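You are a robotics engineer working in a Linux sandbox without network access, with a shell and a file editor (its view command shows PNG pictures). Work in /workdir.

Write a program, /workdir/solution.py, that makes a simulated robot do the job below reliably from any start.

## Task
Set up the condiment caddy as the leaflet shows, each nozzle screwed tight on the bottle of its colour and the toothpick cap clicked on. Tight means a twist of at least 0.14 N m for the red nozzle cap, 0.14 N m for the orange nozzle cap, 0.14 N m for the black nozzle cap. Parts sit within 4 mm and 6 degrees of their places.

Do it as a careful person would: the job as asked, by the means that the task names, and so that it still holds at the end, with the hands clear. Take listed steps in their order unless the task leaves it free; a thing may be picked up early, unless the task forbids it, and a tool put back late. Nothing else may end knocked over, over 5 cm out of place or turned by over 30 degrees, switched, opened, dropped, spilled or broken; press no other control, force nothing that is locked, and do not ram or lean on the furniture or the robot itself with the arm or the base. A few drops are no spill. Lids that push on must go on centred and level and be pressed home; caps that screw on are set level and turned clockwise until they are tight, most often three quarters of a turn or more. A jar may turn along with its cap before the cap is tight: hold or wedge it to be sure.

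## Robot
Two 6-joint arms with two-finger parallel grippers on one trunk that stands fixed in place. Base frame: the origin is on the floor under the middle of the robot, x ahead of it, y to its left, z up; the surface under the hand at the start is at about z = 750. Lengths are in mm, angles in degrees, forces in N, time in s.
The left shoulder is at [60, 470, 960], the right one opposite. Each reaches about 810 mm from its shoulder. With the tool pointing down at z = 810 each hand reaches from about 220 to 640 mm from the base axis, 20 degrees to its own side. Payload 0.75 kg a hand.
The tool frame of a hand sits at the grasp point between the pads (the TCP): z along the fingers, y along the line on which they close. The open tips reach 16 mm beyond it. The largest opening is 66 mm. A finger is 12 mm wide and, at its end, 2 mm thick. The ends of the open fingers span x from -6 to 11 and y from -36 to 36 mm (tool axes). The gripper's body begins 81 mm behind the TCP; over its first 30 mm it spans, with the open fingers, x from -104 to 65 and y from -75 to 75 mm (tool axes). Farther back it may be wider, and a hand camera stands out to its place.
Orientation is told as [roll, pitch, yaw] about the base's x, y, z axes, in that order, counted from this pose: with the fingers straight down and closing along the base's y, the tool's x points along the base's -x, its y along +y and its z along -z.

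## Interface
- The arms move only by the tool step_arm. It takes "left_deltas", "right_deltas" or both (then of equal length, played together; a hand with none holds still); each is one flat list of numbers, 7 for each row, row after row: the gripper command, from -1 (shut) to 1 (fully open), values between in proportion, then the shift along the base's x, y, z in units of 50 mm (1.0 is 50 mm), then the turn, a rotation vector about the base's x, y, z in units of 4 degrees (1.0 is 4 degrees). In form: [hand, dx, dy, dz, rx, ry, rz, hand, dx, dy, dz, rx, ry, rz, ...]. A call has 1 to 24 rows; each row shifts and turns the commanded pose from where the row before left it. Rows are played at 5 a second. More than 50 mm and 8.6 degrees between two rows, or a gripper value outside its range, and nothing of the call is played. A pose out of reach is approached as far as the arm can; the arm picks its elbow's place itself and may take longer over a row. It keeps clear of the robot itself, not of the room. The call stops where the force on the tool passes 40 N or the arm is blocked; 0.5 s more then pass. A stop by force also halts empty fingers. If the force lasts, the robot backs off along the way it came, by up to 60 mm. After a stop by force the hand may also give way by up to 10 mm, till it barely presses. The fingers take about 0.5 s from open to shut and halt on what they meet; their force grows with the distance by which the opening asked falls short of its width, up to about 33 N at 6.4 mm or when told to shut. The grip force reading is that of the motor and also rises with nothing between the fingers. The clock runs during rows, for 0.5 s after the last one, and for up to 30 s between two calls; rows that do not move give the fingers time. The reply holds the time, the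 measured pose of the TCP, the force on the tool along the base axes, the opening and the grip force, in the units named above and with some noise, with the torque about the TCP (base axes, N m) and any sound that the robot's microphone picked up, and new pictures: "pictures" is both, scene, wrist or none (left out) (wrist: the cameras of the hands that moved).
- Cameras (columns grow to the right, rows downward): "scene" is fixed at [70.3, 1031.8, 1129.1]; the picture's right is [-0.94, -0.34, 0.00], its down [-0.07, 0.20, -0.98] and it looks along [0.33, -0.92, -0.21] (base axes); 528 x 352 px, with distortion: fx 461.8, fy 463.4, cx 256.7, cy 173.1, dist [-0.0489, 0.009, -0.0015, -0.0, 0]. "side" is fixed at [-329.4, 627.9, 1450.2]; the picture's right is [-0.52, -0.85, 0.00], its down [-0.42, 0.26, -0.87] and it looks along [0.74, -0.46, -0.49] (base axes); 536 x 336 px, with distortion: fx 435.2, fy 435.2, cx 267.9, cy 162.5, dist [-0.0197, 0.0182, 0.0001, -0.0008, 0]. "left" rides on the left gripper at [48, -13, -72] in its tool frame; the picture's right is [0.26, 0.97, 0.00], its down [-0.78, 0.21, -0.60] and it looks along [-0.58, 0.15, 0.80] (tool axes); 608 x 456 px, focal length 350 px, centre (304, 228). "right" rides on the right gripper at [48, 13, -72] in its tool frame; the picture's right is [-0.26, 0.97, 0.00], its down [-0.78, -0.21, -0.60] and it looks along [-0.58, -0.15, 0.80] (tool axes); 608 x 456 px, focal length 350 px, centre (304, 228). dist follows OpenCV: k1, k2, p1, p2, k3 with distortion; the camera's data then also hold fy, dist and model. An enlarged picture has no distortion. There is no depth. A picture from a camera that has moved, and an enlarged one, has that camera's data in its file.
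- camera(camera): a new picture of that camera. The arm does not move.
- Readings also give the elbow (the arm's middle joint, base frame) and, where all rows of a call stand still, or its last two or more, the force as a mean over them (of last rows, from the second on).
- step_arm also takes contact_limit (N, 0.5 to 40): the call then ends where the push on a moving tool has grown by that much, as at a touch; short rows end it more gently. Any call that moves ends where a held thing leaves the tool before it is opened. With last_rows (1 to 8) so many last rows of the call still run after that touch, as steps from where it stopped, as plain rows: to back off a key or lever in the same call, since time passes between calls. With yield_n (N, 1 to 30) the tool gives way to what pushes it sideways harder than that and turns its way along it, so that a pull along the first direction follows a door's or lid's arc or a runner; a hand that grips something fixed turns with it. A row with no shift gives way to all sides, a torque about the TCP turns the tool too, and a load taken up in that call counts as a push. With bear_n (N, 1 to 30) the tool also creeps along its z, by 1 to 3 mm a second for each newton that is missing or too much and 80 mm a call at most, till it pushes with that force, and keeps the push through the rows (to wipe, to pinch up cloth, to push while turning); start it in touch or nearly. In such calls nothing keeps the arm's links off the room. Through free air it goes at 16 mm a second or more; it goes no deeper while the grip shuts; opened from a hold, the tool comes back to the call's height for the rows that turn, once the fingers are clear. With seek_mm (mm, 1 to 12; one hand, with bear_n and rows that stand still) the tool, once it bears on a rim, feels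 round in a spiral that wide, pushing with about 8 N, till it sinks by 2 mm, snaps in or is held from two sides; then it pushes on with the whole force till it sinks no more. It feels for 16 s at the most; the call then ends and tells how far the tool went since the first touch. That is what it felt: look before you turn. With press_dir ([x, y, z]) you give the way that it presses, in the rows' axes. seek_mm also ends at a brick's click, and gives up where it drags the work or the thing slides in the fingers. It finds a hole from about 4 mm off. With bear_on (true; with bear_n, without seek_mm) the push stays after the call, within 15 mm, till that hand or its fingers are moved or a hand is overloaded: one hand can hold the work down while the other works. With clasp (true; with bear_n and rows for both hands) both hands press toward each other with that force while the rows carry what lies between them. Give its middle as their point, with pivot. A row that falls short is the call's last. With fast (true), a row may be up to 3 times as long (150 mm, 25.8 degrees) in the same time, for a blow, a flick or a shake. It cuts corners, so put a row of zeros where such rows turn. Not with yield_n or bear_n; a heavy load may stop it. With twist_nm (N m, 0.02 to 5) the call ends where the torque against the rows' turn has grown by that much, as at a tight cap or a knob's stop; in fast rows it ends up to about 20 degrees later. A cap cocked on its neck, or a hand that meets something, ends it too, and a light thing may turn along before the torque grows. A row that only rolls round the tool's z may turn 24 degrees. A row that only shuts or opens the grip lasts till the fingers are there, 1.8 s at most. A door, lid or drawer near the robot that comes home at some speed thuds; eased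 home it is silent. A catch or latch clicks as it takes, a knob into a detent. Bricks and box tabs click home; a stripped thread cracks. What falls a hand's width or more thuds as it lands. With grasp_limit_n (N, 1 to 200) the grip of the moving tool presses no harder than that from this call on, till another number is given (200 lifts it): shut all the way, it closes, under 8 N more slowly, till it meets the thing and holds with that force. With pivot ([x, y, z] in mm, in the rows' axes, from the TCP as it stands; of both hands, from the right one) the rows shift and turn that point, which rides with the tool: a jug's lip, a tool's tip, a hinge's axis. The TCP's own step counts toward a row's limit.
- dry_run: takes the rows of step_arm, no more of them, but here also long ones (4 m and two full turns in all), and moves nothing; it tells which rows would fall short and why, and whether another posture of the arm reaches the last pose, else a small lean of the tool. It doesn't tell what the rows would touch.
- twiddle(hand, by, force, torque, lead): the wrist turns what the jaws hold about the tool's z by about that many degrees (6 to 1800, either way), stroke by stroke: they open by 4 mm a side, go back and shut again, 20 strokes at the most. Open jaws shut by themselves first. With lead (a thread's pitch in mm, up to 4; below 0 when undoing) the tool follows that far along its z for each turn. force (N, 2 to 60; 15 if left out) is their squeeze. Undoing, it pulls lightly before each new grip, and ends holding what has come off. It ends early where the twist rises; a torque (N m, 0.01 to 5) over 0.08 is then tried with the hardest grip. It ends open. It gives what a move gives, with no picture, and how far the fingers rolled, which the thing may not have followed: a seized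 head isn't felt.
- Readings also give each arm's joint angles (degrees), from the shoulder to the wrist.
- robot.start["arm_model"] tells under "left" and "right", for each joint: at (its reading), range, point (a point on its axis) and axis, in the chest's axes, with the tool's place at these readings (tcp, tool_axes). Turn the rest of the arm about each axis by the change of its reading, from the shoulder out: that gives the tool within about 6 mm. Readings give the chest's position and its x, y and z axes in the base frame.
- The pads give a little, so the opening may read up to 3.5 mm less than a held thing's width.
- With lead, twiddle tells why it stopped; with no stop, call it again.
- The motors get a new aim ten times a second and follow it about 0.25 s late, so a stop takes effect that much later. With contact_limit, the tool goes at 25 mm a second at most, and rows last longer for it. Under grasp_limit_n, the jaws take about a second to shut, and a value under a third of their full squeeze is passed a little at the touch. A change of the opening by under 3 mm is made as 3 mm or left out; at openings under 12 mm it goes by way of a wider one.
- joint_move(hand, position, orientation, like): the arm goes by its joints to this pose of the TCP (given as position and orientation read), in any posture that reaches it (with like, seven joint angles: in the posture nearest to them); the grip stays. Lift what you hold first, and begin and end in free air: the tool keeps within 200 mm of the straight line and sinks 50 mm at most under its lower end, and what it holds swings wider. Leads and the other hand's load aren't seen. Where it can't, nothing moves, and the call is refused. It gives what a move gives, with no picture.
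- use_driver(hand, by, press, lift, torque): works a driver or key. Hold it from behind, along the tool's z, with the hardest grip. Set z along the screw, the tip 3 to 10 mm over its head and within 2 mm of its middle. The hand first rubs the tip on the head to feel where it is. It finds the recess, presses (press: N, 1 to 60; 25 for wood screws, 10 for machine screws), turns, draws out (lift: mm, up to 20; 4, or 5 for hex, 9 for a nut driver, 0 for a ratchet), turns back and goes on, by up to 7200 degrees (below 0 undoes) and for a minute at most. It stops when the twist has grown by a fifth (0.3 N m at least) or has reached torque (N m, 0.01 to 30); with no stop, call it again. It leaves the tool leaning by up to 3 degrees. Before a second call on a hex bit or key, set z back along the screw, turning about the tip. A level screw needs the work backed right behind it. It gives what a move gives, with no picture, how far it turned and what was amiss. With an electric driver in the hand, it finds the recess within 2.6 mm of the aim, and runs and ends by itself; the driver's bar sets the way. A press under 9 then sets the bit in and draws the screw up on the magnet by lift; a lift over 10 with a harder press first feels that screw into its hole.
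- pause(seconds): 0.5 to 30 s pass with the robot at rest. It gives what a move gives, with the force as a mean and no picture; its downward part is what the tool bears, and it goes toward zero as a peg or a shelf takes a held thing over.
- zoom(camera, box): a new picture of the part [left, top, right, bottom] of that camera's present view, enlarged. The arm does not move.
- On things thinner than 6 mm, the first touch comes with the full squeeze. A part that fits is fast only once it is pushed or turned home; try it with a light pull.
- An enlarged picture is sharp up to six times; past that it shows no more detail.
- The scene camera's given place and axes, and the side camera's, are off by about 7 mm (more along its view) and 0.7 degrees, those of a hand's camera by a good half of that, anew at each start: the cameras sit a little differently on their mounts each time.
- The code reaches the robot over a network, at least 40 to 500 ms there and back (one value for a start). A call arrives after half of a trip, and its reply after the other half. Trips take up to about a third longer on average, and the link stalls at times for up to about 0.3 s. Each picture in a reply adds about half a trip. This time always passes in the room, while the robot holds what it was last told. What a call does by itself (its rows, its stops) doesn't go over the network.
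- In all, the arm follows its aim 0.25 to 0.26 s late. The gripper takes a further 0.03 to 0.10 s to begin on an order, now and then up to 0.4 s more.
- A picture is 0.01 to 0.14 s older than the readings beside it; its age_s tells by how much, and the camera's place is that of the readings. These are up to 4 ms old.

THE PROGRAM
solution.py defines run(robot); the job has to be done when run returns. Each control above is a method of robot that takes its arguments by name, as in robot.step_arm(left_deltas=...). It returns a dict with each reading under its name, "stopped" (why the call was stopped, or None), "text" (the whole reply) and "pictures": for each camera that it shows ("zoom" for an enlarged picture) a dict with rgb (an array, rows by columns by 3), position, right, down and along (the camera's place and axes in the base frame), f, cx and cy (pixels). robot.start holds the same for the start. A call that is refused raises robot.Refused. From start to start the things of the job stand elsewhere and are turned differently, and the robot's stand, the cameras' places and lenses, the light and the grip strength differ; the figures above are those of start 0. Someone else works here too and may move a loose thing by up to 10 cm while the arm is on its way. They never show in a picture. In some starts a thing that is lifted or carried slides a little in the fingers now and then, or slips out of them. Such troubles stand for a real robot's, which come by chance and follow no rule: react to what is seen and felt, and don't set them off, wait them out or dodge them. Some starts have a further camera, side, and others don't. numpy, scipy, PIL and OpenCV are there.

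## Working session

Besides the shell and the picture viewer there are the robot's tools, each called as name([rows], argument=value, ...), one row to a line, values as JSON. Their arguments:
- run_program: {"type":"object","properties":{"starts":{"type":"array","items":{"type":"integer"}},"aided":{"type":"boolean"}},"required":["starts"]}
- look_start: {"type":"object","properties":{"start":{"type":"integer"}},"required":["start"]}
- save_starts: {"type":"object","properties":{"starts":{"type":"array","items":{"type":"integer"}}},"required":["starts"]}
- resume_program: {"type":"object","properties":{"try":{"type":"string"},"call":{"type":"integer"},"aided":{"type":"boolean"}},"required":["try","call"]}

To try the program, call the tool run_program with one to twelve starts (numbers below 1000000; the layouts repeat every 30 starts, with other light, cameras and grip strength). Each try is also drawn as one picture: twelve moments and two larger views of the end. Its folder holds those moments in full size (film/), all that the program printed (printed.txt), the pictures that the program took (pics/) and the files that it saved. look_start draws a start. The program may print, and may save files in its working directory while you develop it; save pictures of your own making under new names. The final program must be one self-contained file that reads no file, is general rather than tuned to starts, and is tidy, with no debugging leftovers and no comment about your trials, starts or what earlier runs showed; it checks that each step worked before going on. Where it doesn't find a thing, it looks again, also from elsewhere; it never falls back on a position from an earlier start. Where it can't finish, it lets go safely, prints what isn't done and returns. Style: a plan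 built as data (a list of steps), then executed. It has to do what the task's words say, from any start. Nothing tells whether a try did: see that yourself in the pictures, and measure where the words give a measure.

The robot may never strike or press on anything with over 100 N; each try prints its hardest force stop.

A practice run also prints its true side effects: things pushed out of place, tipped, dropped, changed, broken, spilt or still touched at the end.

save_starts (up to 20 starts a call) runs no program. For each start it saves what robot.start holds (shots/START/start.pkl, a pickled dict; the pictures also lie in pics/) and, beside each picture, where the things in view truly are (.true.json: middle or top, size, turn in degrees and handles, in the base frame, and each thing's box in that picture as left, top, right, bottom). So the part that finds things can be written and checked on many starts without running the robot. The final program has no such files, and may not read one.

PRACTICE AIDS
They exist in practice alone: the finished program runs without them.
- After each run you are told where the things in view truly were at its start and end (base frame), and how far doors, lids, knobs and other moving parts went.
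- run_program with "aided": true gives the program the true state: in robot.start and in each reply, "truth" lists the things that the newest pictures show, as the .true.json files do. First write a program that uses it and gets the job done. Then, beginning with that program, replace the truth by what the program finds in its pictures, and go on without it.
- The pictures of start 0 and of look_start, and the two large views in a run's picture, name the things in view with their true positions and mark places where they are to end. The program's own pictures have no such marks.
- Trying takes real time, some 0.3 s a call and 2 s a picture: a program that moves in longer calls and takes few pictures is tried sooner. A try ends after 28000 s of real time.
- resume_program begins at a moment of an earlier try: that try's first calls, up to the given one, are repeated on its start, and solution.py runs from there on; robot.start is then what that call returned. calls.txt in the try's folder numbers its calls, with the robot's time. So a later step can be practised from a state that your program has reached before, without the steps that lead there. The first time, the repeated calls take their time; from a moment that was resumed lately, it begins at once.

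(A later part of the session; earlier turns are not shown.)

```bash
cd /workdir; cat src/00_head.py src/10_geometry.py src/20_shapes.py src/25_parts.py
```

```text
"""Sets up the condiment caddy with two arms, guided by the hand cameras.

Lengths are in mm and angles in radians; a pose is a 4 x 4 matrix in the base frame.
"""
import contextlib
import copy
import functools
import itertools
import re
from dataclasses import dataclass, field

import cv2
import numpy as np
from scipy.optimize import least_squares
from scipy.spatial import ConvexHull
from scipy.spatial.distance import cdist
from scipy.spatial.transform import Rotation

DEG = np.pi / 180
TABLE = 750.0
UP = np.array([0.0, 0.0, 1.0])
RANDOM = np.random.default_rng(0)


class Trouble(Exception):
    """A step did not go as it should."""


class Lost(Trouble):
    """A thing is not where it was taken to be."""

    def __init__(self, thing):
        super().__init__(f"the {thing.name} is not where it should be")
        self.thing = thing


# ---------------------------------------------------------------- geometry

def rot(vector):
    return cv2.Rodrigues(np.asarray(vector, float))[0]


def rotvec(R):
    return Rotation.from_matrix(R).as_rotvec()


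def rx(a):
    c, s = np.cos(a), np.sin(a)
    return np.array([[1, 0, 0], [0, c, -s], [0, s, c]])


def ry(a):
    c, s = np.cos(a), np.sin(a)
    return np.array([[c, 0, s], [0, 1, 0], [-s, 0, c]])


def rz(a):
    c, s = np.cos(a), np.sin(a)
    return np.array([[c, -s, 0], [s, c, 0], [0, 0, 1]])


def pose(R=None, p=(0, 0, 0)):
    T = np.eye(4)
    if R is not None:
        T[:3, :3] = R
    T[:3, 3] = p
    return T


def inverse(T):
    return pose(T[:3, :3].T, -T[:3, :3].T @ T[:3, 3])


def apply(T, points):
    return np.asarray(points, float) @ T[:3, :3].T + T[:3, 3]


def shifted(T, shift):
    return pose(T[:3, :3], T[:3, 3] + shift)


def turned(T, R, about):
    return pose(R @ T[:3, :3], about + R @ (T[:3, 3] - about))


def norm(v):
    return np.linalg.norm(v, axis=-1)


def unit(v):
    return v / np.maximum(np.linalg.norm(v, axis=-1, keepdims=True), 1e-9)


def angle(a, b):
    return np.arccos(np.clip(unit(a) @ unit(b), -1, 1))


def wrap(a, period=2 * np.pi):
    return (a + period / 2) % period - period / 2


def heading(v):
    return np.arctan2(v[1], v[0])


def swing(a, b):
    """The shortest rotation that takes direction a to direction b."""
    return rot(unit(np.cross(a, b)) * angle(a, b))


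def blend(A, B, t):
    R = rot(t * rotvec(B[:3, :3] @ A[:3, :3].T)) @ A[:3, :3]
    return pose(R, A[:3, 3] + t * (B[:3, 3] - A[:3, 3]))


# ---------------------------------------------------------------- shapes

def ring(z, hx, hy=None, corner=None, x=0.0, y=0.0):
    """A level rectangle with rounded corners, or a circle if only hx is given."""
    if hy is None:
        a = np.arange(48) * 7.5 * DEG
        return np.c_[x + hx * np.cos(a), y + hx * np.sin(a), np.full(48, z)]
    points = []
    for quarter, (sx, sy) in enumerate([(1, 1), (-1, 1), (-1, -1), (1, -1)]):
        for a in (quarter + np.linspace(0, 1, 7 if corner else 1)) * np.pi / 2:
            points.append([x + sx * (hx - corner) + corner * np.cos(a),
                           y + sy * (hy - corner) + corner * np.sin(a), z])
    return np.array(points)


def lathe(*profile):
    return np.vstack([ring(z, radius) for z, radius in profile])


def hexagonal(radius, rounding, zs):
    """An upright hexagonal bar with rounded edges, two of them on the y axis."""
    return np.array([rz(k * 60 * DEG) @ (rz(a * DEG) @ [0, rounding, z] + [0, radius, 0])
                     for k, a, z in itertools.product(range(6), (-30, 0, 30), zs)])


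def box(xs, ys, zs):
    return np.array(list(itertools.product(xs, ys, zs)), float)


def slab(outline, half):
    """An outline in x and z, made thick along y."""
    return np.array([[x, y, z] for x, z in outline for y in (-half, half)], float)


def samples(a, b, step):
    """Points along a segment, each with the piece of the segment that it stands for."""
    n = max(1, int(round(norm(b - a) / step)))
    return a + (np.arange(n)[:, None] + 0.5) / n * (b - a), np.tile((b - a) / n, (n, 1))


def bounding_block(corners):
    """Middle, half sizes and corner radius of an upright rounded box around a solid."""
    low, high = corners.min(axis=0), corners.max(axis=0)
    middle, half = (low + high) / 2, (high - low) / 2
    diagonal = abs(corners - middle)[:, :2].sum(axis=1).max()
    return np.r_[middle, half, min((half[0] + half[1] - diagonal) / (2 - np.sqrt(2)), *half[:2])]


def slices(corners):
    """A solid in three layers if it narrows much toward its top, else whole."""
    levels = np.unique(corners[:, 2])
    knee, top = (corners[corners[:, 2] == z] for z in levels[-2:])
    if len(levels) < 3 or np.ptp(knee[:, 0]) - np.ptp(top[:, 0]) < 10:
        return [corners]
    waist = (knee[:, None] + top).reshape(-1, 3) / 2
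    return [corners[corners[:, 2] < levels[-1]], np.vstack([knee, waist]), np.vstack([waist, top])]


class Shape:
    """A union of convex solids, with the lines on it that a camera may see.

    marks are closed lines on the surface, each with the normal of the face that it lies on.
    """

    def __init__(self, solids, marks=(), step=2.5):
        self.solids, self.planes, lines = solids, [], []
        for corners in solids:
            hull = ConvexHull(corners)
            normals = hull.equations[:, :3]
            self.planes.append(np.unique(hull.equations.round(3), axis=0))
            for face, neighbours in enumerate(hull.neighbors):
                for k, other in enumerate(neighbours):
                    if face < other and normals[face] @ normals[other] < 0.9999:
                        a, b = corners[np.delete(hull.simplices[face], k)]
                        lines.append((a, b, normals[face], normals[other],
                                      normals[face] @ normals[other] < 0.6))
        for loop, normal in marks:
            for a, b in zip(loop, np.roll(loop, 1, axis=0)):
                lines.append((a, b, normal, normal, True))
        pieces = [samples(a, b, step) for a, b, *_ in lines]
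        counts = [len(points) for points, _ in pieces]
        self.points = np.vstack([points for points, _ in pieces])
        self.tangents = np.vstack([tangents for _, tangents in pieces])
        self.left, self.right, self.sharp = (
            np.repeat([line[k] for line in lines], counts, axis=0) for k in (2, 3, 4))
        self.corners = corners = np.vstack(solids)
        self.low, self.high = corners.min(axis=0), corners.max(axis=0)
        self.middle = (self.low + self.high) / 2
        self.radius = norm(corners - self.middle).max()
        cells = np.unique((self.points / 9).round(), axis=0, return_index=True)[1]
        self.skin = self.points[cells]
        self.blocks = np.array([bounding_block(part) for solid in solids for part in slices(solid)])

    def hides(self, points, eye, shrink):
        """Which points are hidden from the eye; all in the shape's own frame."""
        hidden = np.zeros(len(points), bool)
        rays = eye - points
        along = np.clip(((self.middle - points) * rays).sum(1) / (rays * rays).sum(1), 0, 1)
        near = np.flatnonzero(
            norm(points + along[:, None] * rays - self.middle) < self.radius + abs(shrink))
        for planes in self.planes if len(near) else ():
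            height = points[near] @ planes[:, :3].T + planes[:, 3] + shrink
            slope = rays[near] @ planes[:, :3].T
            crossing = -height / np.where(abs(slope) < 1e-9, 1e-9, slope)
            enter = np.where(slope < 0, crossing, 0).max(axis=1)
            leave = np.where(slope >= 0, crossing, 1).min(axis=1)
            hidden[near] |= np.maximum(enter, 0) < np.minimum(leave, 1)
        return hidden


# ---------------------------------------------------------------- the things of the job

CADDY_TOP, CADDY_FLOOR = 34.0, 8.0
POCKETS = {
    "pot": (-92, 44, 28.15), "cup": (-16, 44, 23.2), "tissue box": (78, 44, 39.4, 13.4, 0),
    "red bottle": (-99, -44, 24.2, 24.2, 0), "orange bottle": (-33, -44, 24.2, 24.2, 0),
    "black bottle": (33, -44, 24.2, 24.2, 0), "jar": (99, -44, 17.2),
    "handle": (0, 0, 100, 6.65, 0)}
CADDY = Shape([box((-135, 135), (-80, 80), (0, CADDY_TOP))],
              [(ring(CADDY_TOP, *size, x=x, y=y), UP) for x, y, *size in POCKETS.values()])
POT = Shape([lathe((0, 24.5), (3, 27), (52, 27))], [(ring(52, 24.5), UP)])
LID = Shape([lathe((0, 21), (6, 21)), lathe((6, 27.5), (9, 27.5)),
             lathe((13.5, 8), (25, 8), (26.2, 7))])
CUP = Shape([lathe((0, 19.5), (3, 22), (90, 22))], [(ring(90, 19.5), UP)])
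TISSUE_BOX = Shape([np.vstack([ring(z, 38 - cut, 12 - cut, 3.2 - cut) for z, cut in
                               [(0, 3), (0.9, 0.9), (3, 0), (59.3, 0), (61.4, 0.9), (62.3, 3)]])])
BOTTLE = Shape([np.vstack([ring(0, 20.2, 20.2, 5.6), ring(3, 23, 23, 8.4), ring(90, 23, 23, 8.4),
                           ring(104, 13.3, 13.3, 5)]), lathe((104, 13), (120, 13))])
JAR = Shape([lathe((0, 14), (2, 16), (62, 16))])
JAR_CAP = Shape([lathe((0, 19), (13.5, 19), (15, 17.4))])
NOZZLE = Shape([lathe((0, 17.1), (14.6, 17.1), (20.4, 5.4)), lathe((20.4, 5.4), (44, 3))],
               [(ring(0, 15), -UP)])
HANDLE = Shape([slab([(-99, 0), (99, 0), (99, 40), (58, 68), (-58, 68), (-99, 40)], 6),
                box((42, 58), (-6, 6), (68, 90)), box((-58, -42), (-6, 6), (68, 90)),
                box((-58, 58), (-6, 6), (90, 110))], [(ring(110, 16.2, 2.7, 0), UP)])
CARD = Shape([box((-28, 28), (-2, 2), (14, 70)), box((-15, 15), (-2, 2), (0, 14))])
BUNDLE = Shape([hexagonal(11.9, 3, (0, 200)), hexagonal(12.4, 3, (110, 135))], step=5)
RACK = Shape([box((-17, 17), (-66, 18), (0, 22)), box((-55, 55), (-10, 10), (0, 8))])
IN_RACK = pose(p=(0, -50, 0))  # the card's pose beside the handle
LEAFLET = Shape([box((-212, 212), (0, 3), (0, 301))])
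LEAFLET_STAND = Shape([box((-212, 212), (40, 200), (0, 60)), box((-212, 212), (110, 200), (0, 180))],
                      step=999)
LEAFLET_LEAN = rx(-30 * DEG)
DECK = Shape([box((-300, 180), (-600, 600), (773, 843))], step=999)
WALL = Shape([box((-300, 1000), (-100, 0), (0, 1600))], step=999)
NOT_YET_SEEN = [(Shape([box((190, 900), (-620, 520), (750, 880))], step=999), np.eye(4)),
                (Shape([box((-450, 450), (0, 200), (0, 330))], step=999),
                 pose(rz(-90 * DEG) @ LEAFLET_LEAN, (570, -200, TABLE)))]


@dataclass
class Grip:
    """A point of a thing where the fingers may close on it: along its y, turned by spin.

    bite: how far the fingertips may reach past the point
    """
    z: float
    width: float
    x: float = 0.0
    bite: float = 12.0
    spin: float = 0.0
    cost: float = 0.0


@dataclass(eq=False)
class Thing:
    """A thing, its own z pointing up as it stands in the finished caddy.

    paint: for each of its colours, points at which it shows that colour
    period: the turn about z after which it looks the same (0 if it is round)
    rests: how it may be turned when found on the table; falls: how, after a fall
    base, seat: what it goes on or into, and its pose there
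    depth: how far it is lowered from first meeting its base until it is seated
    sink: how much farther it goes when it is screwed or pressed home
    slack: how exactly it must be lined up with its seat
    topple: from how far off upright it falls onto its foot (None if it cannot stand)
    """
    name: str
    shape: Shape
    paint: dict
    period: float = 0.0
    rests: tuple = (np.eye(4),)
    falls: tuple = ()
    base: "Thing" = None
    seat: np.ndarray = None
    depth: float = 0.0
    sink: float = 0.0
    grips: tuple = ()
    slack: float = 2.0
    topple: float = 0.0
    pose: np.ndarray = None
    seated: bool = False
    on_base: np.ndarray = None
    last_seen: np.ndarray = None
    taken_from: np.ndarray = None
    confirmed: bool = False
    fastened: bool = False
    turned: float = 0.0

    @property
    def middle(self):
        return apply(self.pose, self.shape.middle)

    @property
    def goal(self):
        return self.base.pose @ self.seat

    def dots(self, count=30):
        """Some points all over the thing."""
        return apply(self.pose, self.shape.skin[::1 + len(self.shape.skin) // count])

    def variants(self, T):
        """The poses that look the same as this one."""
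        step = self.period or 15 * DEG
        if not self.period and abs(T[2, 2]) < 0.8:
            T = T @ pose(rz(heading(-T[2, :2])))
        return [T @ pose(rz(k * step)) for k in range(round(2 * np.pi / step))]

    def nearest(self, T, like):
        """The pose that looks the same as T and is turned least from another."""
        R = T[:3, :3].T @ like[:3, :3]
        turn = np.arctan2(R[1, 0] - R[0, 1], R[0, 0] + R[1, 1])
        return T @ pose(rz(turn - wrap(turn, self.period) if self.period else turn))


def catalogue():
    """The things of the job by name, the most striking first."""
    things = {}

    def add(name, shape, paint, grips=(), base="caddy", height=CADDY_FLOOR,
            depth=CADDY_TOP - CADDY_FLOOR, **more):
        x, y = POCKETS.get(name, (0, 0))[:2]
        things[name] = Thing(name, shape, paint, base=things[base] if grips else None,
                             seat=pose(p=(x, y, height)), depth=depth, grips=grips, **more)

    def across(z, width, x, bite=12.0):
        return [Grip(z, width, k * x, bite, cost=0.4 * abs(k)) for k in (0, -1, 1)]

    def core(half, *zs):
        return box((-half, half), (-half, half), zs)

    def laid(shape, R):
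        low = (shape.corners @ R.T)[:, 2].min()
        return pose(R, np.r_[-(R @ shape.middle)[:2], -low])

    def tumbled(shape, *turns):
        return tuple(laid(shape, turn) for turn in turns)

    on_side, on_face, on_head = ry(90 * DEG), rx(90 * DEG), ry(180 * DEG)
    in_rack = dict(period=180 * DEG, rests=(pose(p=(0, 0, 8)),), slack=1.0, topple=None)
    by_neck = [Grip(114, 26, bite=7, spin=k * 15 * DEG, cost=3) for k in range(6)]
    add("caddy", CADDY, {"beech": box((-129, -66, 0, 66, 129), (-75, -14, 75), [CADDY_TOP])},
        period=360 * DEG)
    add("leaflet", LEAFLET, {"paper": box(np.linspace(-200, 200, 7), [0], (8, 28, 110))},
        period=360 * DEG, rests=(pose(rz(-90 * DEG) @ LEAFLET_LEAN, (0, 0, 2)),))
    add("handle", HANDLE, {"brown": np.vstack([box((-90, -60, 0, 60, 90), [0], (22, 38)),
                                               box((-48, 0, 48), [0], (60, 100))])},
        across(101, 12, 45, 9), falls=tumbled(HANDLE, on_face), **in_rack)
    add("card", CARD, {"pale": box((-23, 0, 23), [0], (20, 42, 65))}, across(57, 4, 18, 8),
        "handle", 96, 14, falls=tumbled(CARD, on_face), **in_rack)
    for colour in ("red", "orange", "black"):
        add(colour + " bottle", BOTTLE, {colour: core(16, 72, 86)}, [Grip(78, 46), *by_neck],
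            period=90 * DEG, falls=tumbled(BOTTLE, on_side))
    add("tissue box", TISSUE_BOX, {"teal": box((-31, 0, 31), (-7, 7), (8, 56))}, across(47, 24, 20),
        period=180 * DEG, falls=tumbled(TISSUE_BOX, on_face, on_side))
    add("jar", JAR, {"sky": core(8, 8, 32, 56)}, [Grip(48, 32), Grip(15, 32, cost=3)],
        falls=tumbled(JAR, on_side))
    add("pot", POT, {"relish": core(5, 38), "pale": core(16, 14, 50)}, [Grip(42, 54)],
        falls=tumbled(POT, on_side))
    add("lid", LID, {"pale": ring(8, 21)[::6], "green": core(2, 20)}, [Grip(20, 16)], "pot", 46, 6)
    add("cup", CUP, {"grey": core(10, 90), "line": ring(90, 20.7)[::4]}, [Grip(73, 44)], falls=tumbled(CUP, on_side))
    add("jar cap", JAR_CAP, {"blue": core(9, 8)}, [Grip(9.5, 38)], "jar", 54.5, 7.5, sink=1, slack=1.2,
        falls=tumbled(JAR_CAP, on_head))
    add("chopsticks", BUNDLE, {"green": core(5, 8, 50, 95, 150, 192), "pale": core(3, 122)},
        [Grip(z, 30, bite=5.5, cost=abs(z - 125) / 100) for z in (125, 150, 178, 85)],
        "cup", 3, 87, rests=tumbled(BUNDLE, on_side), slack=2.0, topple=None)
    for colour in ("red", "orange", "black"):
        add(colour + " nozzle", NOZZLE, {colour: np.vstack([core(8, 4, 12), core(1, 28)])},
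            [Grip(9.5, 34, bite=8)], colour + " bottle", 114, 6, sink=6, slack=1.2, topple=31 * DEG,
            rests=(laid(NOZZLE, ry(115.7 * DEG)), np.eye(4)))
    return things
```

```bash
cd /workdir; cat src/30_arm.py src/40_edges.py src/45_find.py
```

```text
# ---------------------------------------------------------------- the arms

UPPER_ARM, FOREARM, HAND = np.array([59.55, 0.0, 300.0]), 300.0, 199.8
LONGEST = 594.0
TOOL_DOWN = np.diag([-1.0, 1.0, -1.0])
WRIST_TO_TOOL = np.array([[0, 0, 1.0], [0, 1, 0], [-1, 0, 0]])
JOINT_LOW = np.array([-110, -70, 25, -150, 16, -168]) * DEG
JOINT_HIGH = np.array([110, 68.5, 150, 150, 120, 168]) * DEG
JOINT_RESERVE = np.array([5, 1.2, 3, 10, 2.5, 4]) * DEG
JOINT_ENDS = np.array([[-174, -103, 14, -174, -104, -174.5], [174, 70.5, 177, 174, 125.5, 174.5]]) * DEG
STIFFNESS = np.array([300, 300, 300, 70, 70, 70]) * 1e3  # N mm per radian
FRICTION = np.array([0.1, 0.85, 0.38, 0.15, 0.2, 0.2]) * DEG
WEIGHTS = np.array([15.9, 1.5, 3.2, 270, 260])  # N at elbow, wrist and tool; N mm along its x and y
WIDEST = 66.0
PAD, TIP = 2.75, 16.0  # x of the pads' middle and z of their tips, in the tool's axes

FINGER_SECTIONS = np.array([  # z, x from, x to, y from, y to: in the tool's axes, when shut
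    [16, -2, 7.5, 0, 2], [-33, -23, 18.5, 3.9, 27], [-48, -29, 28, 5, 28], [-70, -22, 20, 5.5, 28]])
FINGERS = [Shape([np.vstack([box(s[1:3], side * s[3:5], s[:1]) for s in FINGER_SECTIONS])], step=99)
           for side in (1, -1)]
PALM = Shape([box((-24, 22), (-79, 79), (-105, -61)), box((-116, 64), (-31, 31), (-144, -92)),
              box((-40, 40), (-40, 40), (-240, -100))], step=999)


def finger_points():
    points = []
    for z in (16, 11, 5, -2, -10, -19, -28, -38, -48, -59):
        x0, x1, y0, y1 = (np.interp(-z, -FINGER_SECTIONS[:, 0], s) for s in FINGER_SECTIONS.T[1:])
        xs = np.linspace(min(x0, -3.3), max(x1, 8.8), 3 if z > -15 else 5)
        points.append(box(xs, (y0, y1), [z]))
    return np.vstack(points)


FINGER_POINTS = finger_points()
HAND_BALLS = np.vstack([np.c_[centres, np.full(len(centres), radius)] for centres, radius in [
    (box((-11, 9), np.linspace(-66, 66, 8), (-74, -92)), 13),
    (box((48,), (-13, 13), (-80,)), 15), (box((28, 48), (-10, 10), (-100,)), 16),
    (box((-102, -86, -70), (-17, 0, 17), (-106, -130)), 14), (box((-48,), (-12, 12), (-135,)), 18),
    (box((0,), (0,), (-130, -165, -200)), 44)]])
FINGERS_END = 2 * len(FINGER_POINTS)
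LINK_SHARES = np.array([[1 - t, t] for t in np.arange(1, 7) / 6] + [[0, t] for t in (0.8, 0.6, 0.4)])


def hand_balls(T, opening):
    finger = FINGER_POINTS + [0, opening / 2, 0]
    return (apply(T, np.vstack([finger, finger * [1, -1, 1], HAND_BALLS[:, :3]])),
            np.r_[np.zeros(FINGERS_END), HAND_BALLS[:, 3]])


def chain(q):
    """Elbow, wrist and tool pose, from the shoulder, for six joint angles."""
    upper = rz(q[0]) @ ry(q[1])
    fore = upper @ ry(q[2] - np.pi / 2)
    hand = fore @ rx(q[3]) @ ry(q[4]) @ rx(q[5])
    elbow = upper @ UPPER_ARM
    wrist = elbow + FOREARM * fore[:, 0]
    return elbow, wrist, pose(hand @ WRIST_TO_TOOL, wrist + HAND * hand[:, 0])


def unchain(T):
    """The joint angles that put the tool at a pose from the shoulder, or as near as they can."""
    wrist = T[:3, 3] - HAND * T[:3, 2]
    a, b, span = norm(UPPER_ARM), FOREARM, norm(wrist)
    rise = np.arcsin(wrist[2] / span)
    upper = rise + np.arccos(np.clip((a * a + span * span - b * b) / (2 * a * span), -1, 1))
    fore = rise - np.arccos(np.clip((b * b + span * span - a * a) / (2 * b * span), -1, 1))
    shoulder = np.arctan2(UPPER_ARM[2], UPPER_ARM[0]) - upper
    M = (rz(heading(wrist)) @ ry(-fore)).T @ T[:3, :3] @ WRIST_TO_TOOL.T
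    return np.array([heading(wrist), shoulder, np.pi / 2 - fore - shoulder,
                     np.arctan2(M[1, 0], -M[2, 0]), np.arccos(np.clip(M[0, 0], -1, 1)),
                     np.arctan2(M[0, 1], M[0, 2])])


def camera_pose(picture):
    axes = np.array([picture["right"], picture["down"], picture["along"]]).T
    return pose(Rotation.from_matrix(axes).as_matrix(), picture["position"])


class Arm:
    """One arm: its readings, and how its true pose differs from them.

    Joint angles are always as read; tool and camera poses are the true ones.
    """

    def __init__(self, name, start):
        self.name = name
        self.shoulder = np.add(start["chest position"], start["arm_model"][name]["point"][1])
        self.side = np.sign(self.shoulder[1])
        self.read(start)
        self.picture = start["pictures"][name]
        self.given_mount = inverse(self.reading) @ camera_pose(self.picture)
        self.set_errors(np.zeros(18))
        self.restart()
        self.gain = np.ones(3, np.float32)
        self.grip, self.straining = WIDEST, False
        self.load = self.hold = self.grasp = None

    def read(self, reply):
        roll, pitch, yaw = np.array(reply[self.name + "_orientation"]) * DEG
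        self.reading = pose(rz(yaw) @ ry(pitch) @ rx(roll) @ TOOL_DOWN,
                            reply[self.name + "_position"])
        self.q = unchain(shifted(self.reading, -self.shoulder))
        self.opening = reply[self.name + "_opening"]

    def restart(self):
        """Takes the arm to be at rest where it was told to be, as it is after a stop."""
        self.aim = self.q
        self.bias, self.sense, self.push = np.zeros((3, 6))
        self.command = self.command_for(self.q)

    def sag(self, q):
        """How far the arm's own weight turns its soft joints."""
        heights = np.array([[elbow[2], wrist[2], T[2, 3], T[2, 0], T[2, 1] * self.side]
                            for elbow, wrist, T in map(chain, q + 1e-4 * np.eye(7, 6))])
        return (heights[6] - heights[:6]) @ WEIGHTS / 1e-4 / STIFFNESS

    def command_for(self, q):
        """Takes a new aim; returns a command that makes up for the joints' sag and friction."""
        self.sense = np.clip(self.sense + (q - self.aim) / (0.1 * DEG), -1, 1)
        self.aim = q
        q = np.clip(q - self.sag(q) + self.bias + self.push + self.sense * FRICTION, *JOINT_ENDS)
        return shifted(chain(q)[2], self.shoulder)

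    def bear(self, point, newtons):
        """Sets the soft joints' commands so that a point on the tool presses straight down."""
        heights = [apply(self.tool(self.aim + step), point)[2] for step in 1e-4 * np.eye(7, 6)]
        self.push = newtons * (heights[6] - heights[:6]) / 1e-4 / STIFFNESS

    def set_errors(self, errors):
        """Offsets of the joints, of the camera's mount and of the arm's foot."""
        self.errors = errors
        self.mount = self.given_mount @ pose(rot(errors[9:12]), errors[6:9])
        self.foot = pose(rot(errors[15:18]), self.shoulder + errors[12:15])
        self.from_foot = inverse(self.foot)

    def tool(self, q=None):
        return self.foot @ chain((self.q if q is None else q) + self.errors[:6])[2]

    def joints(self, T, utmost=False):
        """Joint angles for a tool pose, or None if it is out of comfortable or utmost reach."""
        local, utmost = self.from_foot @ T, utmost or self.straining
        if norm(local[:3, 3] - HAND * local[:3, 2]) > LONGEST + 6 * utmost:
            return None
        q = unchain(local) - self.errors[:6]
        room = np.minimum(q - JOINT_LOW, JOINT_HIGH - q - np.maximum(self.errors[:6], 0))
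        return q if (room + JOINT_RESERVE * utmost > 0).all() else None

    def joints_at(self, picture):
        tool = camera_pose(picture) @ inverse(self.given_mount)
        return unchain(shifted(tool, -self.shoulder))

    def frame(self, points):
        """The part of the hand's picture that shows some points."""
        view = View(self.picture, self.tool() @ self.mount)
        pixels = view.project(points)[0]
        low, high = pixels.min(axis=0), pixels.max(axis=0)
        half = view.size / 2 * np.clip(((high - low + 40) / view.size).max(), 0.33, 1)
        middle = np.clip((low + high) / 2, half, view.size - half)
        return [int(x) for x in np.r_[middle - half, middle + half]]

    def balls(self, q, opening):
        """Centres and radii of balls that cover the arm, the fingers' first."""
        elbow, wrist, T = chain(q + self.errors[:6])
        centres, radii = hand_balls(T, opening)
        links = LINK_SHARES @ np.array([wrist, elbow])
        return apply(self.foot, np.vstack([centres, links])), np.r_[radii, np.full(len(links), 45)]

    def holds(self, width):
        """Whether the fingers stand as they do on a thing of this width."""
        return max(width - 5.5, 0.25) < self.opening < width + 4

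    def fingers(self, T, opening):
        return [(shape, T @ pose(p=(0, side * opening / 2, 0)))
                for shape, side in zip(FINGERS, (1, -1))]


# ---------------------------------------------------------------- fitting shapes to pictures

def unhidden(points, eye, placed, shrink=1.5):
    """Which points an eye sees past some shapes."""
    seen = np.ones(len(points), bool)
    for shape, T in placed:
        back = inverse(T)
        seen &= ~shape.hides(apply(back, points), apply(back, eye), shrink)
    return seen


class View:
    """A picture with its camera's pose and the things that stand in front of the camera."""

    def __init__(self, picture, camera, screens=(), gain=1.0):
        self.rgb = picture["rgb"]
        self.gain = gain
        self.image = cv2.GaussianBlur(self.rgb.astype(np.float32), (0, 0), 0.7)
        self.focal = picture["f"]
        self.centre = np.array([picture["cx"], picture["cy"]]) - 0.5
        self.size = np.array(self.rgb.shape[1::-1])
        self.camera = camera
        self.screens = list(screens)

    def project(self, points):
        """Pixels and depths of points in the base frame."""
        local = (points - self.camera[:3, 3]) @ self.camera[:3, :3]
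        depth = local[..., 2]
        return self.centre + self.focal * local[..., :2] / np.maximum(depth, 1)[..., None], depth

    def inside(self, pixels, margin=3):
        return ((pixels > margin) & (pixels < self.size - 1 - margin)).all(axis=-1)

    def clear(self, points, others=()):
        """Which points neither the hand nor the other things hide."""
        return unhidden(points, self.camera[:3, 3], [*self.screens, *others], -0.8)

    def blanked(self, mask, placed):
        for shape, T in placed:
            for solid in shape.solids:
                pixels, depth = self.project(apply(T, solid))
                if depth.max() > 20:
                    outline = cv2.convexHull(np.clip(pixels, -9000, 9000).astype(np.int32))
                    cv2.fillConvexPoly(mask, outline, 0)
                    cv2.polylines(mask, [outline], True, 0, 6)
        return mask

    def window(self):
        """Ones where the picture shows more than the hand's own fingers."""
        return self.blanked(np.pad(np.ones(self.size[::-1] - 4, np.uint8), 2), self.screens)

    def without(self, placed):
        """The same view with known things left out of its window."""
        view = copy.copy(self)
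        view.window = self.blanked(self.window.copy(), placed)
        return view

    def lines(self):
        """From 0 to 1: how clearly a thin bright line runs by each pixel."""
        light = np.log(self.image[..., 2] + 20)
        ridge = cv2.dilate(cv2.morphologyEx(light, cv2.MORPH_TOPHAT, np.ones((7, 7))), np.ones((3, 3)))
        return ridge ** 2 / (ridge ** 2 + 0.06)

    def greens(self):
        """The same view showing only what is green, without its grooves and glints."""
        red, green, blue = cv2.split(self.image * np.float32(self.gain))
        share = np.clip((green - red - np.maximum(blue - green, 0)) / (green + 20) / 0.12 - 0.35, 0, 1)
        view = copy.copy(self)
        view.image = cv2.merge([cv2.GaussianBlur(
            60 + 40 * cv2.morphologyEx(share, cv2.MORPH_CLOSE, np.ones((9, 9))), (0, 0), 0.7)] * 3)
        return view

    def colours(self, points, image=None):
        """The colours at a grid of points, and which of these are in view."""
        pixels, depth = self.project(points)
        seen = (lookup(self.window, pixels) > 0) & (depth > 20)
        return lookup(self.image, pixels) * self.gain if image is None else lookup(image, pixels), seen


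def lookup(image, pixels):
    pixels = pixels.astype(np.float32)
    return cv2.remap(image, pixels[..., 0], pixels[..., 1], cv2.INTER_LINEAR,
                     borderMode=cv2.BORDER_REPLICATE)


@dataclass
class Contour:
    """The lines of a shape that a view should show, as points."""
    points: np.ndarray
    pixels: np.ndarray
    across: np.ndarray
    slope: np.ndarray
    weight: np.ndarray
    outer: np.ndarray


def contour(view, shape, T, others=(), most=350):
    eye = apply(inverse(T), view.camera[:3, 3])
    rays = unit(eye - shape.points)
    left, right = (shape.left * rays).sum(1), (shape.right * rays).sum(1)
    outer = left * right < 0
    index = np.flatnonzero(outer | (shape.sharp & (left > 0.08) & (right > 0.08)))
    pixels, depth = view.project(apply(T, shape.points[index]))
    index = index[view.inside(pixels) & (depth > 20)]
    index = index[~shape.hides(shape.points[index], eye, 0.15)]
    index = index[view.clear(apply(T, shape.points[index]), others)]
    thinning = max(1.0, len(index) / most)
    index = index[np.arange(0, len(index) - 0.5, thinning).astype(int)]
    points = apply(T, shape.points[index])
    pixels, depth = view.project(points)
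    step = view.project(points + 0.01 * shape.tangents[index] @ T[:3, :3].T)[0] - pixels
    across = unit(step[:, ::-1] * [-1, 1])
    sideways = -(across * (pixels - view.centre)).sum(1)
    gradient = np.c_[across * view.focal, sideways] / depth[:, None] @ view.camera[:3, :3].T
    slope = np.c_[gradient, np.cross(points - apply(T, shape.middle), gradient)]
    weight = np.minimum(1, 100 * norm(step) * thinning / 5)
    return Contour(shape.points[index], pixels, across, slope, weight, outer[index])


def edges_across(view, lines, reach, count=6):
    """Offsets and strengths of the clearest edges that run beside each point of a contour."""
    offsets = np.arange(-reach - 1.5, reach + 1.6, 0.5)
    along = lines.across[:, None, ::-1] * [-1, 1]
    grid = lines.pixels[:, None] + offsets[None, :, None] * lines.across[:, None]
    before, middle, after = (lookup(view.image, grid + s * along) for s in (-1.3, 0, 1.3))
    values = (before + middle + after) / 3
    change = values[:, 2:] - values[:, :-2]
    size = np.sqrt((change ** 2).sum(2) + 3 * change.var(axis=2) * 3)
    lengthwise = norm(after - before)[:, 1:-1] / 2.6
    light = values[:, 1:-1].mean(2) + 40
    a, b, c = size[:, :-2], size[:, 1:-1], size[:, 2:]
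    contrast = np.maximum(b - 1.5 * lengthwise[:, 1:-1], 0) / light[:, 1:-1]
    strength = contrast ** 2 / (contrast ** 2 + 0.07 ** 2) * (1 + np.minimum(contrast, 0.3)) / 1.3
    strength *= (b > a) & (b >= c) & view.inside(grid[:, 2:-2], 1)
    place = offsets[2:-2] + 0.25 * (a - c) / np.minimum(a - 2 * b + c, -1e-6)
    best = np.argsort(-strength, axis=1)[:, :count]
    return np.take_along_axis(place, best, 1), np.take_along_axis(strength, best, 1)


@dataclass
class Fit:
    """support: the share of the expected lines that was found; amount: how much was expected."""
    pose: np.ndarray
    support: float = 0.0
    amount: float = 0.0
    information: np.ndarray = field(default_factory=lambda: np.zeros((6, 6)))


def freedom(xy, z=0.0, lean=0.0, yaw=0.0):
    """How far a pose may be off: shifts and turns along the base's axes."""
    return np.diag([xy, xy, z, lean, lean, yaw])


def search(slope, weight, places, strengths, rounds=6, count=500):
    """The change of pose, in units of its spread, that puts most lines on edges."""
    size = slope.shape[1]
    crowd = np.vstack([np.zeros(size), RANDOM.normal(size=(count, size))])
    reach = norm(slope)
    for level in range(rounds):
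        scale = 0.35 * 0.6 ** level
        width = np.maximum(scale * reach, 0.8)[:, None]
        ticks = np.linspace(-1, 1, 161) * (3 * reach[:, None] + 3)
        table = (strengths[:, None] * np.exp(
            -0.5 * ((ticks[..., None] - places[:, None]) / width[..., None]) ** 2)).max(axis=2)
        column = np.clip(np.rint(80 + 80 * (crowd @ slope.T) / ticks[:, -1]), 0, 160).astype(int)
        score = table[np.arange(len(slope)), column] @ weight / weight.sum()
        order = np.argsort(0.004 * (crowd ** 2).sum(1) - score)
        best = crowd[order[:40]]
        parents = best[RANDOM.integers(40, size=count)]
        spread = scale * RANDOM.uniform(0.2, 1.2, (count, 1))
        crowd = np.vstack([best, parents + spread * RANDOM.normal(size=(count, size))])
    return crowd[0]


def fit(views, shape, T, spread, others=(), passes=(1.0, 0.25, 0.0, 0.0), blur=0.25, worth=np.inf):
    """Moves a shape, within the given spread, until its lines lie on the pictures' edges.

    worth: as how many independent measurements a picture counts at the most
    """
    views = [*views, *(view.greens for view in views if shape is BUNDLE)]
    spread = spread[:, norm(spread.T) > 0]
    total, result = np.zeros(spread.shape[1]), Fit(T)
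    for share in passes:
        found = [(view, contour(view, shape, T, others)) for view in views]
        found = [(view, lines) for view, lines in found if len(lines.weight) > 5]
        if not found:
            return Fit(T)
        slope = np.vstack([lines.slope for _, lines in found])
        weight = np.concatenate([lines.weight * np.where(lines.outer, 1, 0.6) for _, lines in found])
        moved = slope @ spread
        reach = np.clip(np.ceil(2.5 * share * np.percentile(norm(moved), 80)), 4, 60)
        places, strengths = (np.vstack(part) for part in
                             zip(*[edges_across(view, lines, reach) for view, lines in found]))
        change = np.zeros_like(total)
        if share:
            change = share * search(moved * share, weight, places, strengths)
        noise = np.hypot(0.45, blur * norm(slope[:, :3]))
        for width in (2.5, 1.8, 1.3, 1.0, 1.0):
            miss = (places - (moved @ change)[:, None]) / noise[:, None]
            match = strengths * np.exp(-0.5 * (miss / (1.3 * width)) ** 2)
            k = match.argmax(axis=1)[:, None]
            match, miss = (np.take_along_axis(x, k, 1)[:, 0] for x in (match, miss))
            trust = weight * match / noise ** 2 * min(1, worth * len(found) / weight.sum())
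            change += np.linalg.solve(moved.T @ (moved * trust[:, None]) + np.eye(len(total)),
                                      moved.T @ (trust * miss * noise) - total - change)
        total += change
        step = spread @ change
        T = shifted(turned(T, rot(step[3:]), apply(T, shape.middle)), step[:3])
        result = Fit(T, weight @ match / weight.sum(), weight.sum(),
                     slope.T @ (slope * trust[:, None]))
    return result


# ---------------------------------------------------------------- finding things

TABLE_COLOUR = np.array([125, 95, 66])
COLOURS = {  # in shade, in bright light, and how closely the hue keeps to that
    "wood": ((88, 59, 33), (200, 160, 155), 0.08), "beech": ((160, 117, 62), (220, 184, 134), 0.06),
    "pale": ((135, 130, 100), (255, 255, 245), 0.07), "grey": ((34, 31, 27), (218, 222, 223), 0.06),
    "relish": ((70, 84, 28), (125, 140, 90), 0.09), "teal": ((37, 67, 52), (116, 196, 160), 0.13),
    "green": ((17, 40, 19), (97, 167, 108), 0.16), "sky": ((53, 62, 66), (173, 217, 242), 0.09),
    "blue": ((24, 31, 53), (89, 139, 236), 0.18), "brown": ((32, 20, 14), (130, 62, 24), 0.065),
    "red": ((54, 8, 1), (243, 91, 75), 0.17), "orange": ((73, 28, 1), (255, 160, 66), 0.18),
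    "black": ((17, 9, 4), (50, 46, 44), 0.1), "paper": ((110, 98, 76), (200, 204, 215), 0.05)}
CELL = 4.0
TABLE_SIZE = np.array([700, 1004])


def likeness(rgb, colour):
    """From 0 to 1: how well balanced pixels match a colour, in whatever light."""
    dark, bright, hue = COLOURS[colour]
    axes = np.float32([[1 / hue, 0, 1.6], [-1 / hue, -1 / hue, 1.6], [0, 1 / hue, 1.6]])
    dark, bright, shade = (np.log(np.float32(x) + 8) @ axes for x in (dark, bright, rgb))
    shade, track = shade - dark, bright - dark
    shade -= np.clip(shade @ track / (track @ track), 0, 1)[..., None] * track
    return np.exp(-np.einsum("...i,...i", shade, shade) / 4)


def vote(views, points, colour, others=None):
    """The share of the views that show a colour at each of a grid of points, and their number."""
    total, count = np.zeros(points.shape[:2]), np.zeros(points.shape[:2])
    for view in views:
        rgb, seen = view.colours(points, view.lines if colour == "line" else None)
        if others is not None:
            seen &= view.clear(points[0], others)
        total[seen] += rgb[seen] if colour == "line" else likeness(rgb[seen], colour)
        count += seen
    return total / (count + 0.6), count


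def table_grid(low, high, z=0.0):
    xs, ys = (np.arange(a, b, CELL) for a, b in zip(low, high))
    return np.stack([*np.meshgrid(xs, ys), np.full((len(ys), len(xs)), TABLE + z)], -1)


def outskirts(thing, T):
    """Points on the table around a thing."""
    points = apply(T, thing.shape.corners)
    points = points[points[:, 2] < points[:, 2].min() + 45]
    ways = ring(0, 1)[::6] @ rz(heading(T[:3, 0])).T
    return (points[(points @ ways.T).argmax(axis=0)] + 16 * ways) * (1 - UP)


def proposals(views, thing, rests, area, allowed, count=12):
    """The poses on the table at which the views best show a thing's colours."""
    grid, found = table_grid(*area), []

    @functools.cache
    def layer(colour, z):
        return np.float32(vote(views, grid + z * UP, colour)[0])

    def share(colour, points):
        return sum(cv2.warpAffine(
            layer(colour, 6 * round(z / 6)), np.array([[1, 0, -x / CELL], [0, 1, -y / CELL]]),
            grid.shape[1::-1], flags=cv2.INTER_NEAREST) for x, y, z in points) / len(points)

    for rest in rests:
        period = thing.period if rest[2, 2] > 0.99 else 2 * np.pi
        step = np.clip(12 / thing.shape.radius, 4 * DEG, 15 * DEG)
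        yaws = np.arange(-35 * DEG, 35 * DEG, step) if thing.shape is LEAFLET else np.arange(0, period or step, step)
        for yaw in yaws:
            T = pose(rz(yaw)) @ rest
            around = outskirts(thing, T)
            score = allowed * np.sqrt(share("wood", around))
            for colour, points in thing.paint.items():
                points = apply(T, points)
                contrast = share(colour, points) - 0.6 * share(colour, around + np.median(points[:, 2]) * UP)
                score *= np.maximum(contrast, 0.01) ** (1 / len(thing.paint))
            for _ in range(3):
                _, peak, _, (column, row) = cv2.minMaxLoc(score)
                found.append((peak, shifted(T, grid[row, column])))
                cv2.circle(score, (column, row), 6, 0, -1)
    chosen = []
    for peak, T in sorted(found, key=lambda item: -item[0]):
        ends = apply(T, [thing.shape.low, thing.shape.high] if thing.period else
                     [thing.shape.low * UP, thing.shape.high * UP])
        if len(chosen) < count and peak > 0.4 * (chosen[0][0] if chosen else 0.1) and all(
                norm(ends - old).max() > 0.35 * thing.shape.radius for _, _, old in chosen):
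            chosen.append((peak, T, ends))
    return [T for _, T, _ in chosen]


def painted(views, thing, T, others):
    """How well the views show a thing's colours at a pose, and what share of it they can see."""
    votes = [vote(views, apply(T, points)[None], colour, others) for colour, points in thing.paint.items()]
    return (np.mean([(share * (count + 0.6)).sum() / (count.sum() + 0.5) for share, count in votes]),
            np.mean([count.mean() for _, count in votes]))


def clearest(views, thing, T, others, count):
    """The views that show most of a thing, from different sides."""
    points, chosen = apply(T, thing.shape.skin), []
    merit = {}
    for view in views:
        pixels, depth = view.project(points)
        seen = view.inside(pixels) & (depth > 20)
        if seen.any():
            merit[view] = view.clear(points[seen], others).sum() / np.sqrt(depth[seen].mean())
    while merit and len(chosen) < count:
        chosen.append(max(merit, key=merit.get))
        del merit[chosen[-1]]
        for view in merit:
            apart = angle(*(v.camera[:3, 3] - points.mean(axis=0) for v in (view, chosen[-1])))
            merit[view] *= min(1, 0.6 + apart)
    return chosen


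def loose(thing, T, xy, yaw):
    """The freedom of a thing that rests on something level."""
    return freedom(xy, 0, 0, yaw if thing.period or abs(T[2, 2]) < 0.99 else 0)


def best_supported(rig, views, thing, poses, reach=5.0):
    """The pose, near one of these, that the views bear out best, with its merit from 0 to 1."""
    others, best = rig.placed([thing]), (0.0, None)
    for T in poses:
        spread = loose(thing, T, reach, np.clip(2 * reach / thing.shape.radius, 3 * DEG, 18 * DEG))
        found = fit(clearest(views, thing, T, others, 4), thing.shape, T, spread, others, blur=0.6)
        merit = found.support * np.sqrt(painted(views, thing, found.pose, others)[0])
        best = max(best, (merit, found.pose), key=lambda item: item[0])
        if merit > 0.5:
            break
    return best


def detect(rig, views, thing, rests, area=None):
    """Searches the table, or a part of it, for a thing."""
    area = rig.table if area is None else area
    grid = table_grid(*area)
    cells = grid.reshape(-1, 3)
    known = Obstacles([(shape, T) for shape, T in [*rig.room.items(), *rig.placed([thing])]
                       if shape is not RACK or thing.topple is not None])
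    allowed = (rig.inside_table(cells) > 0) & (known.gaps(cells + 14 * UP, floor=False) > 8)
    unexplained = [view.without(rig.placed([thing])) for view in views]
    poses = proposals(unexplained, thing, rests, area, np.float32(allowed).reshape(grid.shape[:2]))
    return best_supported(rig, views, thing, poses, max(5, thing.shape.radius / 18))


def table_corners(views):
    """The near right and the far left corner of the table."""
    grid = table_grid((120, -720), (700, 620))

    def edges(axis):
        total, count, step = 0, 0, 2.5 * np.eye(3)[axis]
        for view in views:
            (a, seen), (b, _) = view.colours(grid + step), view.colours(grid - step)
            change = norm(cv2.blur(np.log((a + 8) / (b + 8)), (15, 1) if axis else (1, 15)))
            total, count = total + seen * change ** 2 / (change ** 2 + 0.04), count + seen
        return cv2.blur(total / (count + 0.5), (1, 3) if axis else (3, 1))

    width = round(TABLE_SIZE[1] / CELL)
    sides = edges(1)[:, 25:].mean(axis=1)
    rows = np.arange(width) + (sides[:-width] + sides[width:]).argmax()
    wood = vote(views, grid[rows], "wood")[0].mean(axis=0)
    front = edges(0)[rows].mean(axis=0) + np.convolve(wood, np.repeat([1, 0, -1], [12, 1, 12]) / 20, "same")
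    corner = grid[rows[0], 12 + front[12:70].argmax(), :2]
    return corner, corner + TABLE_SIZE
```

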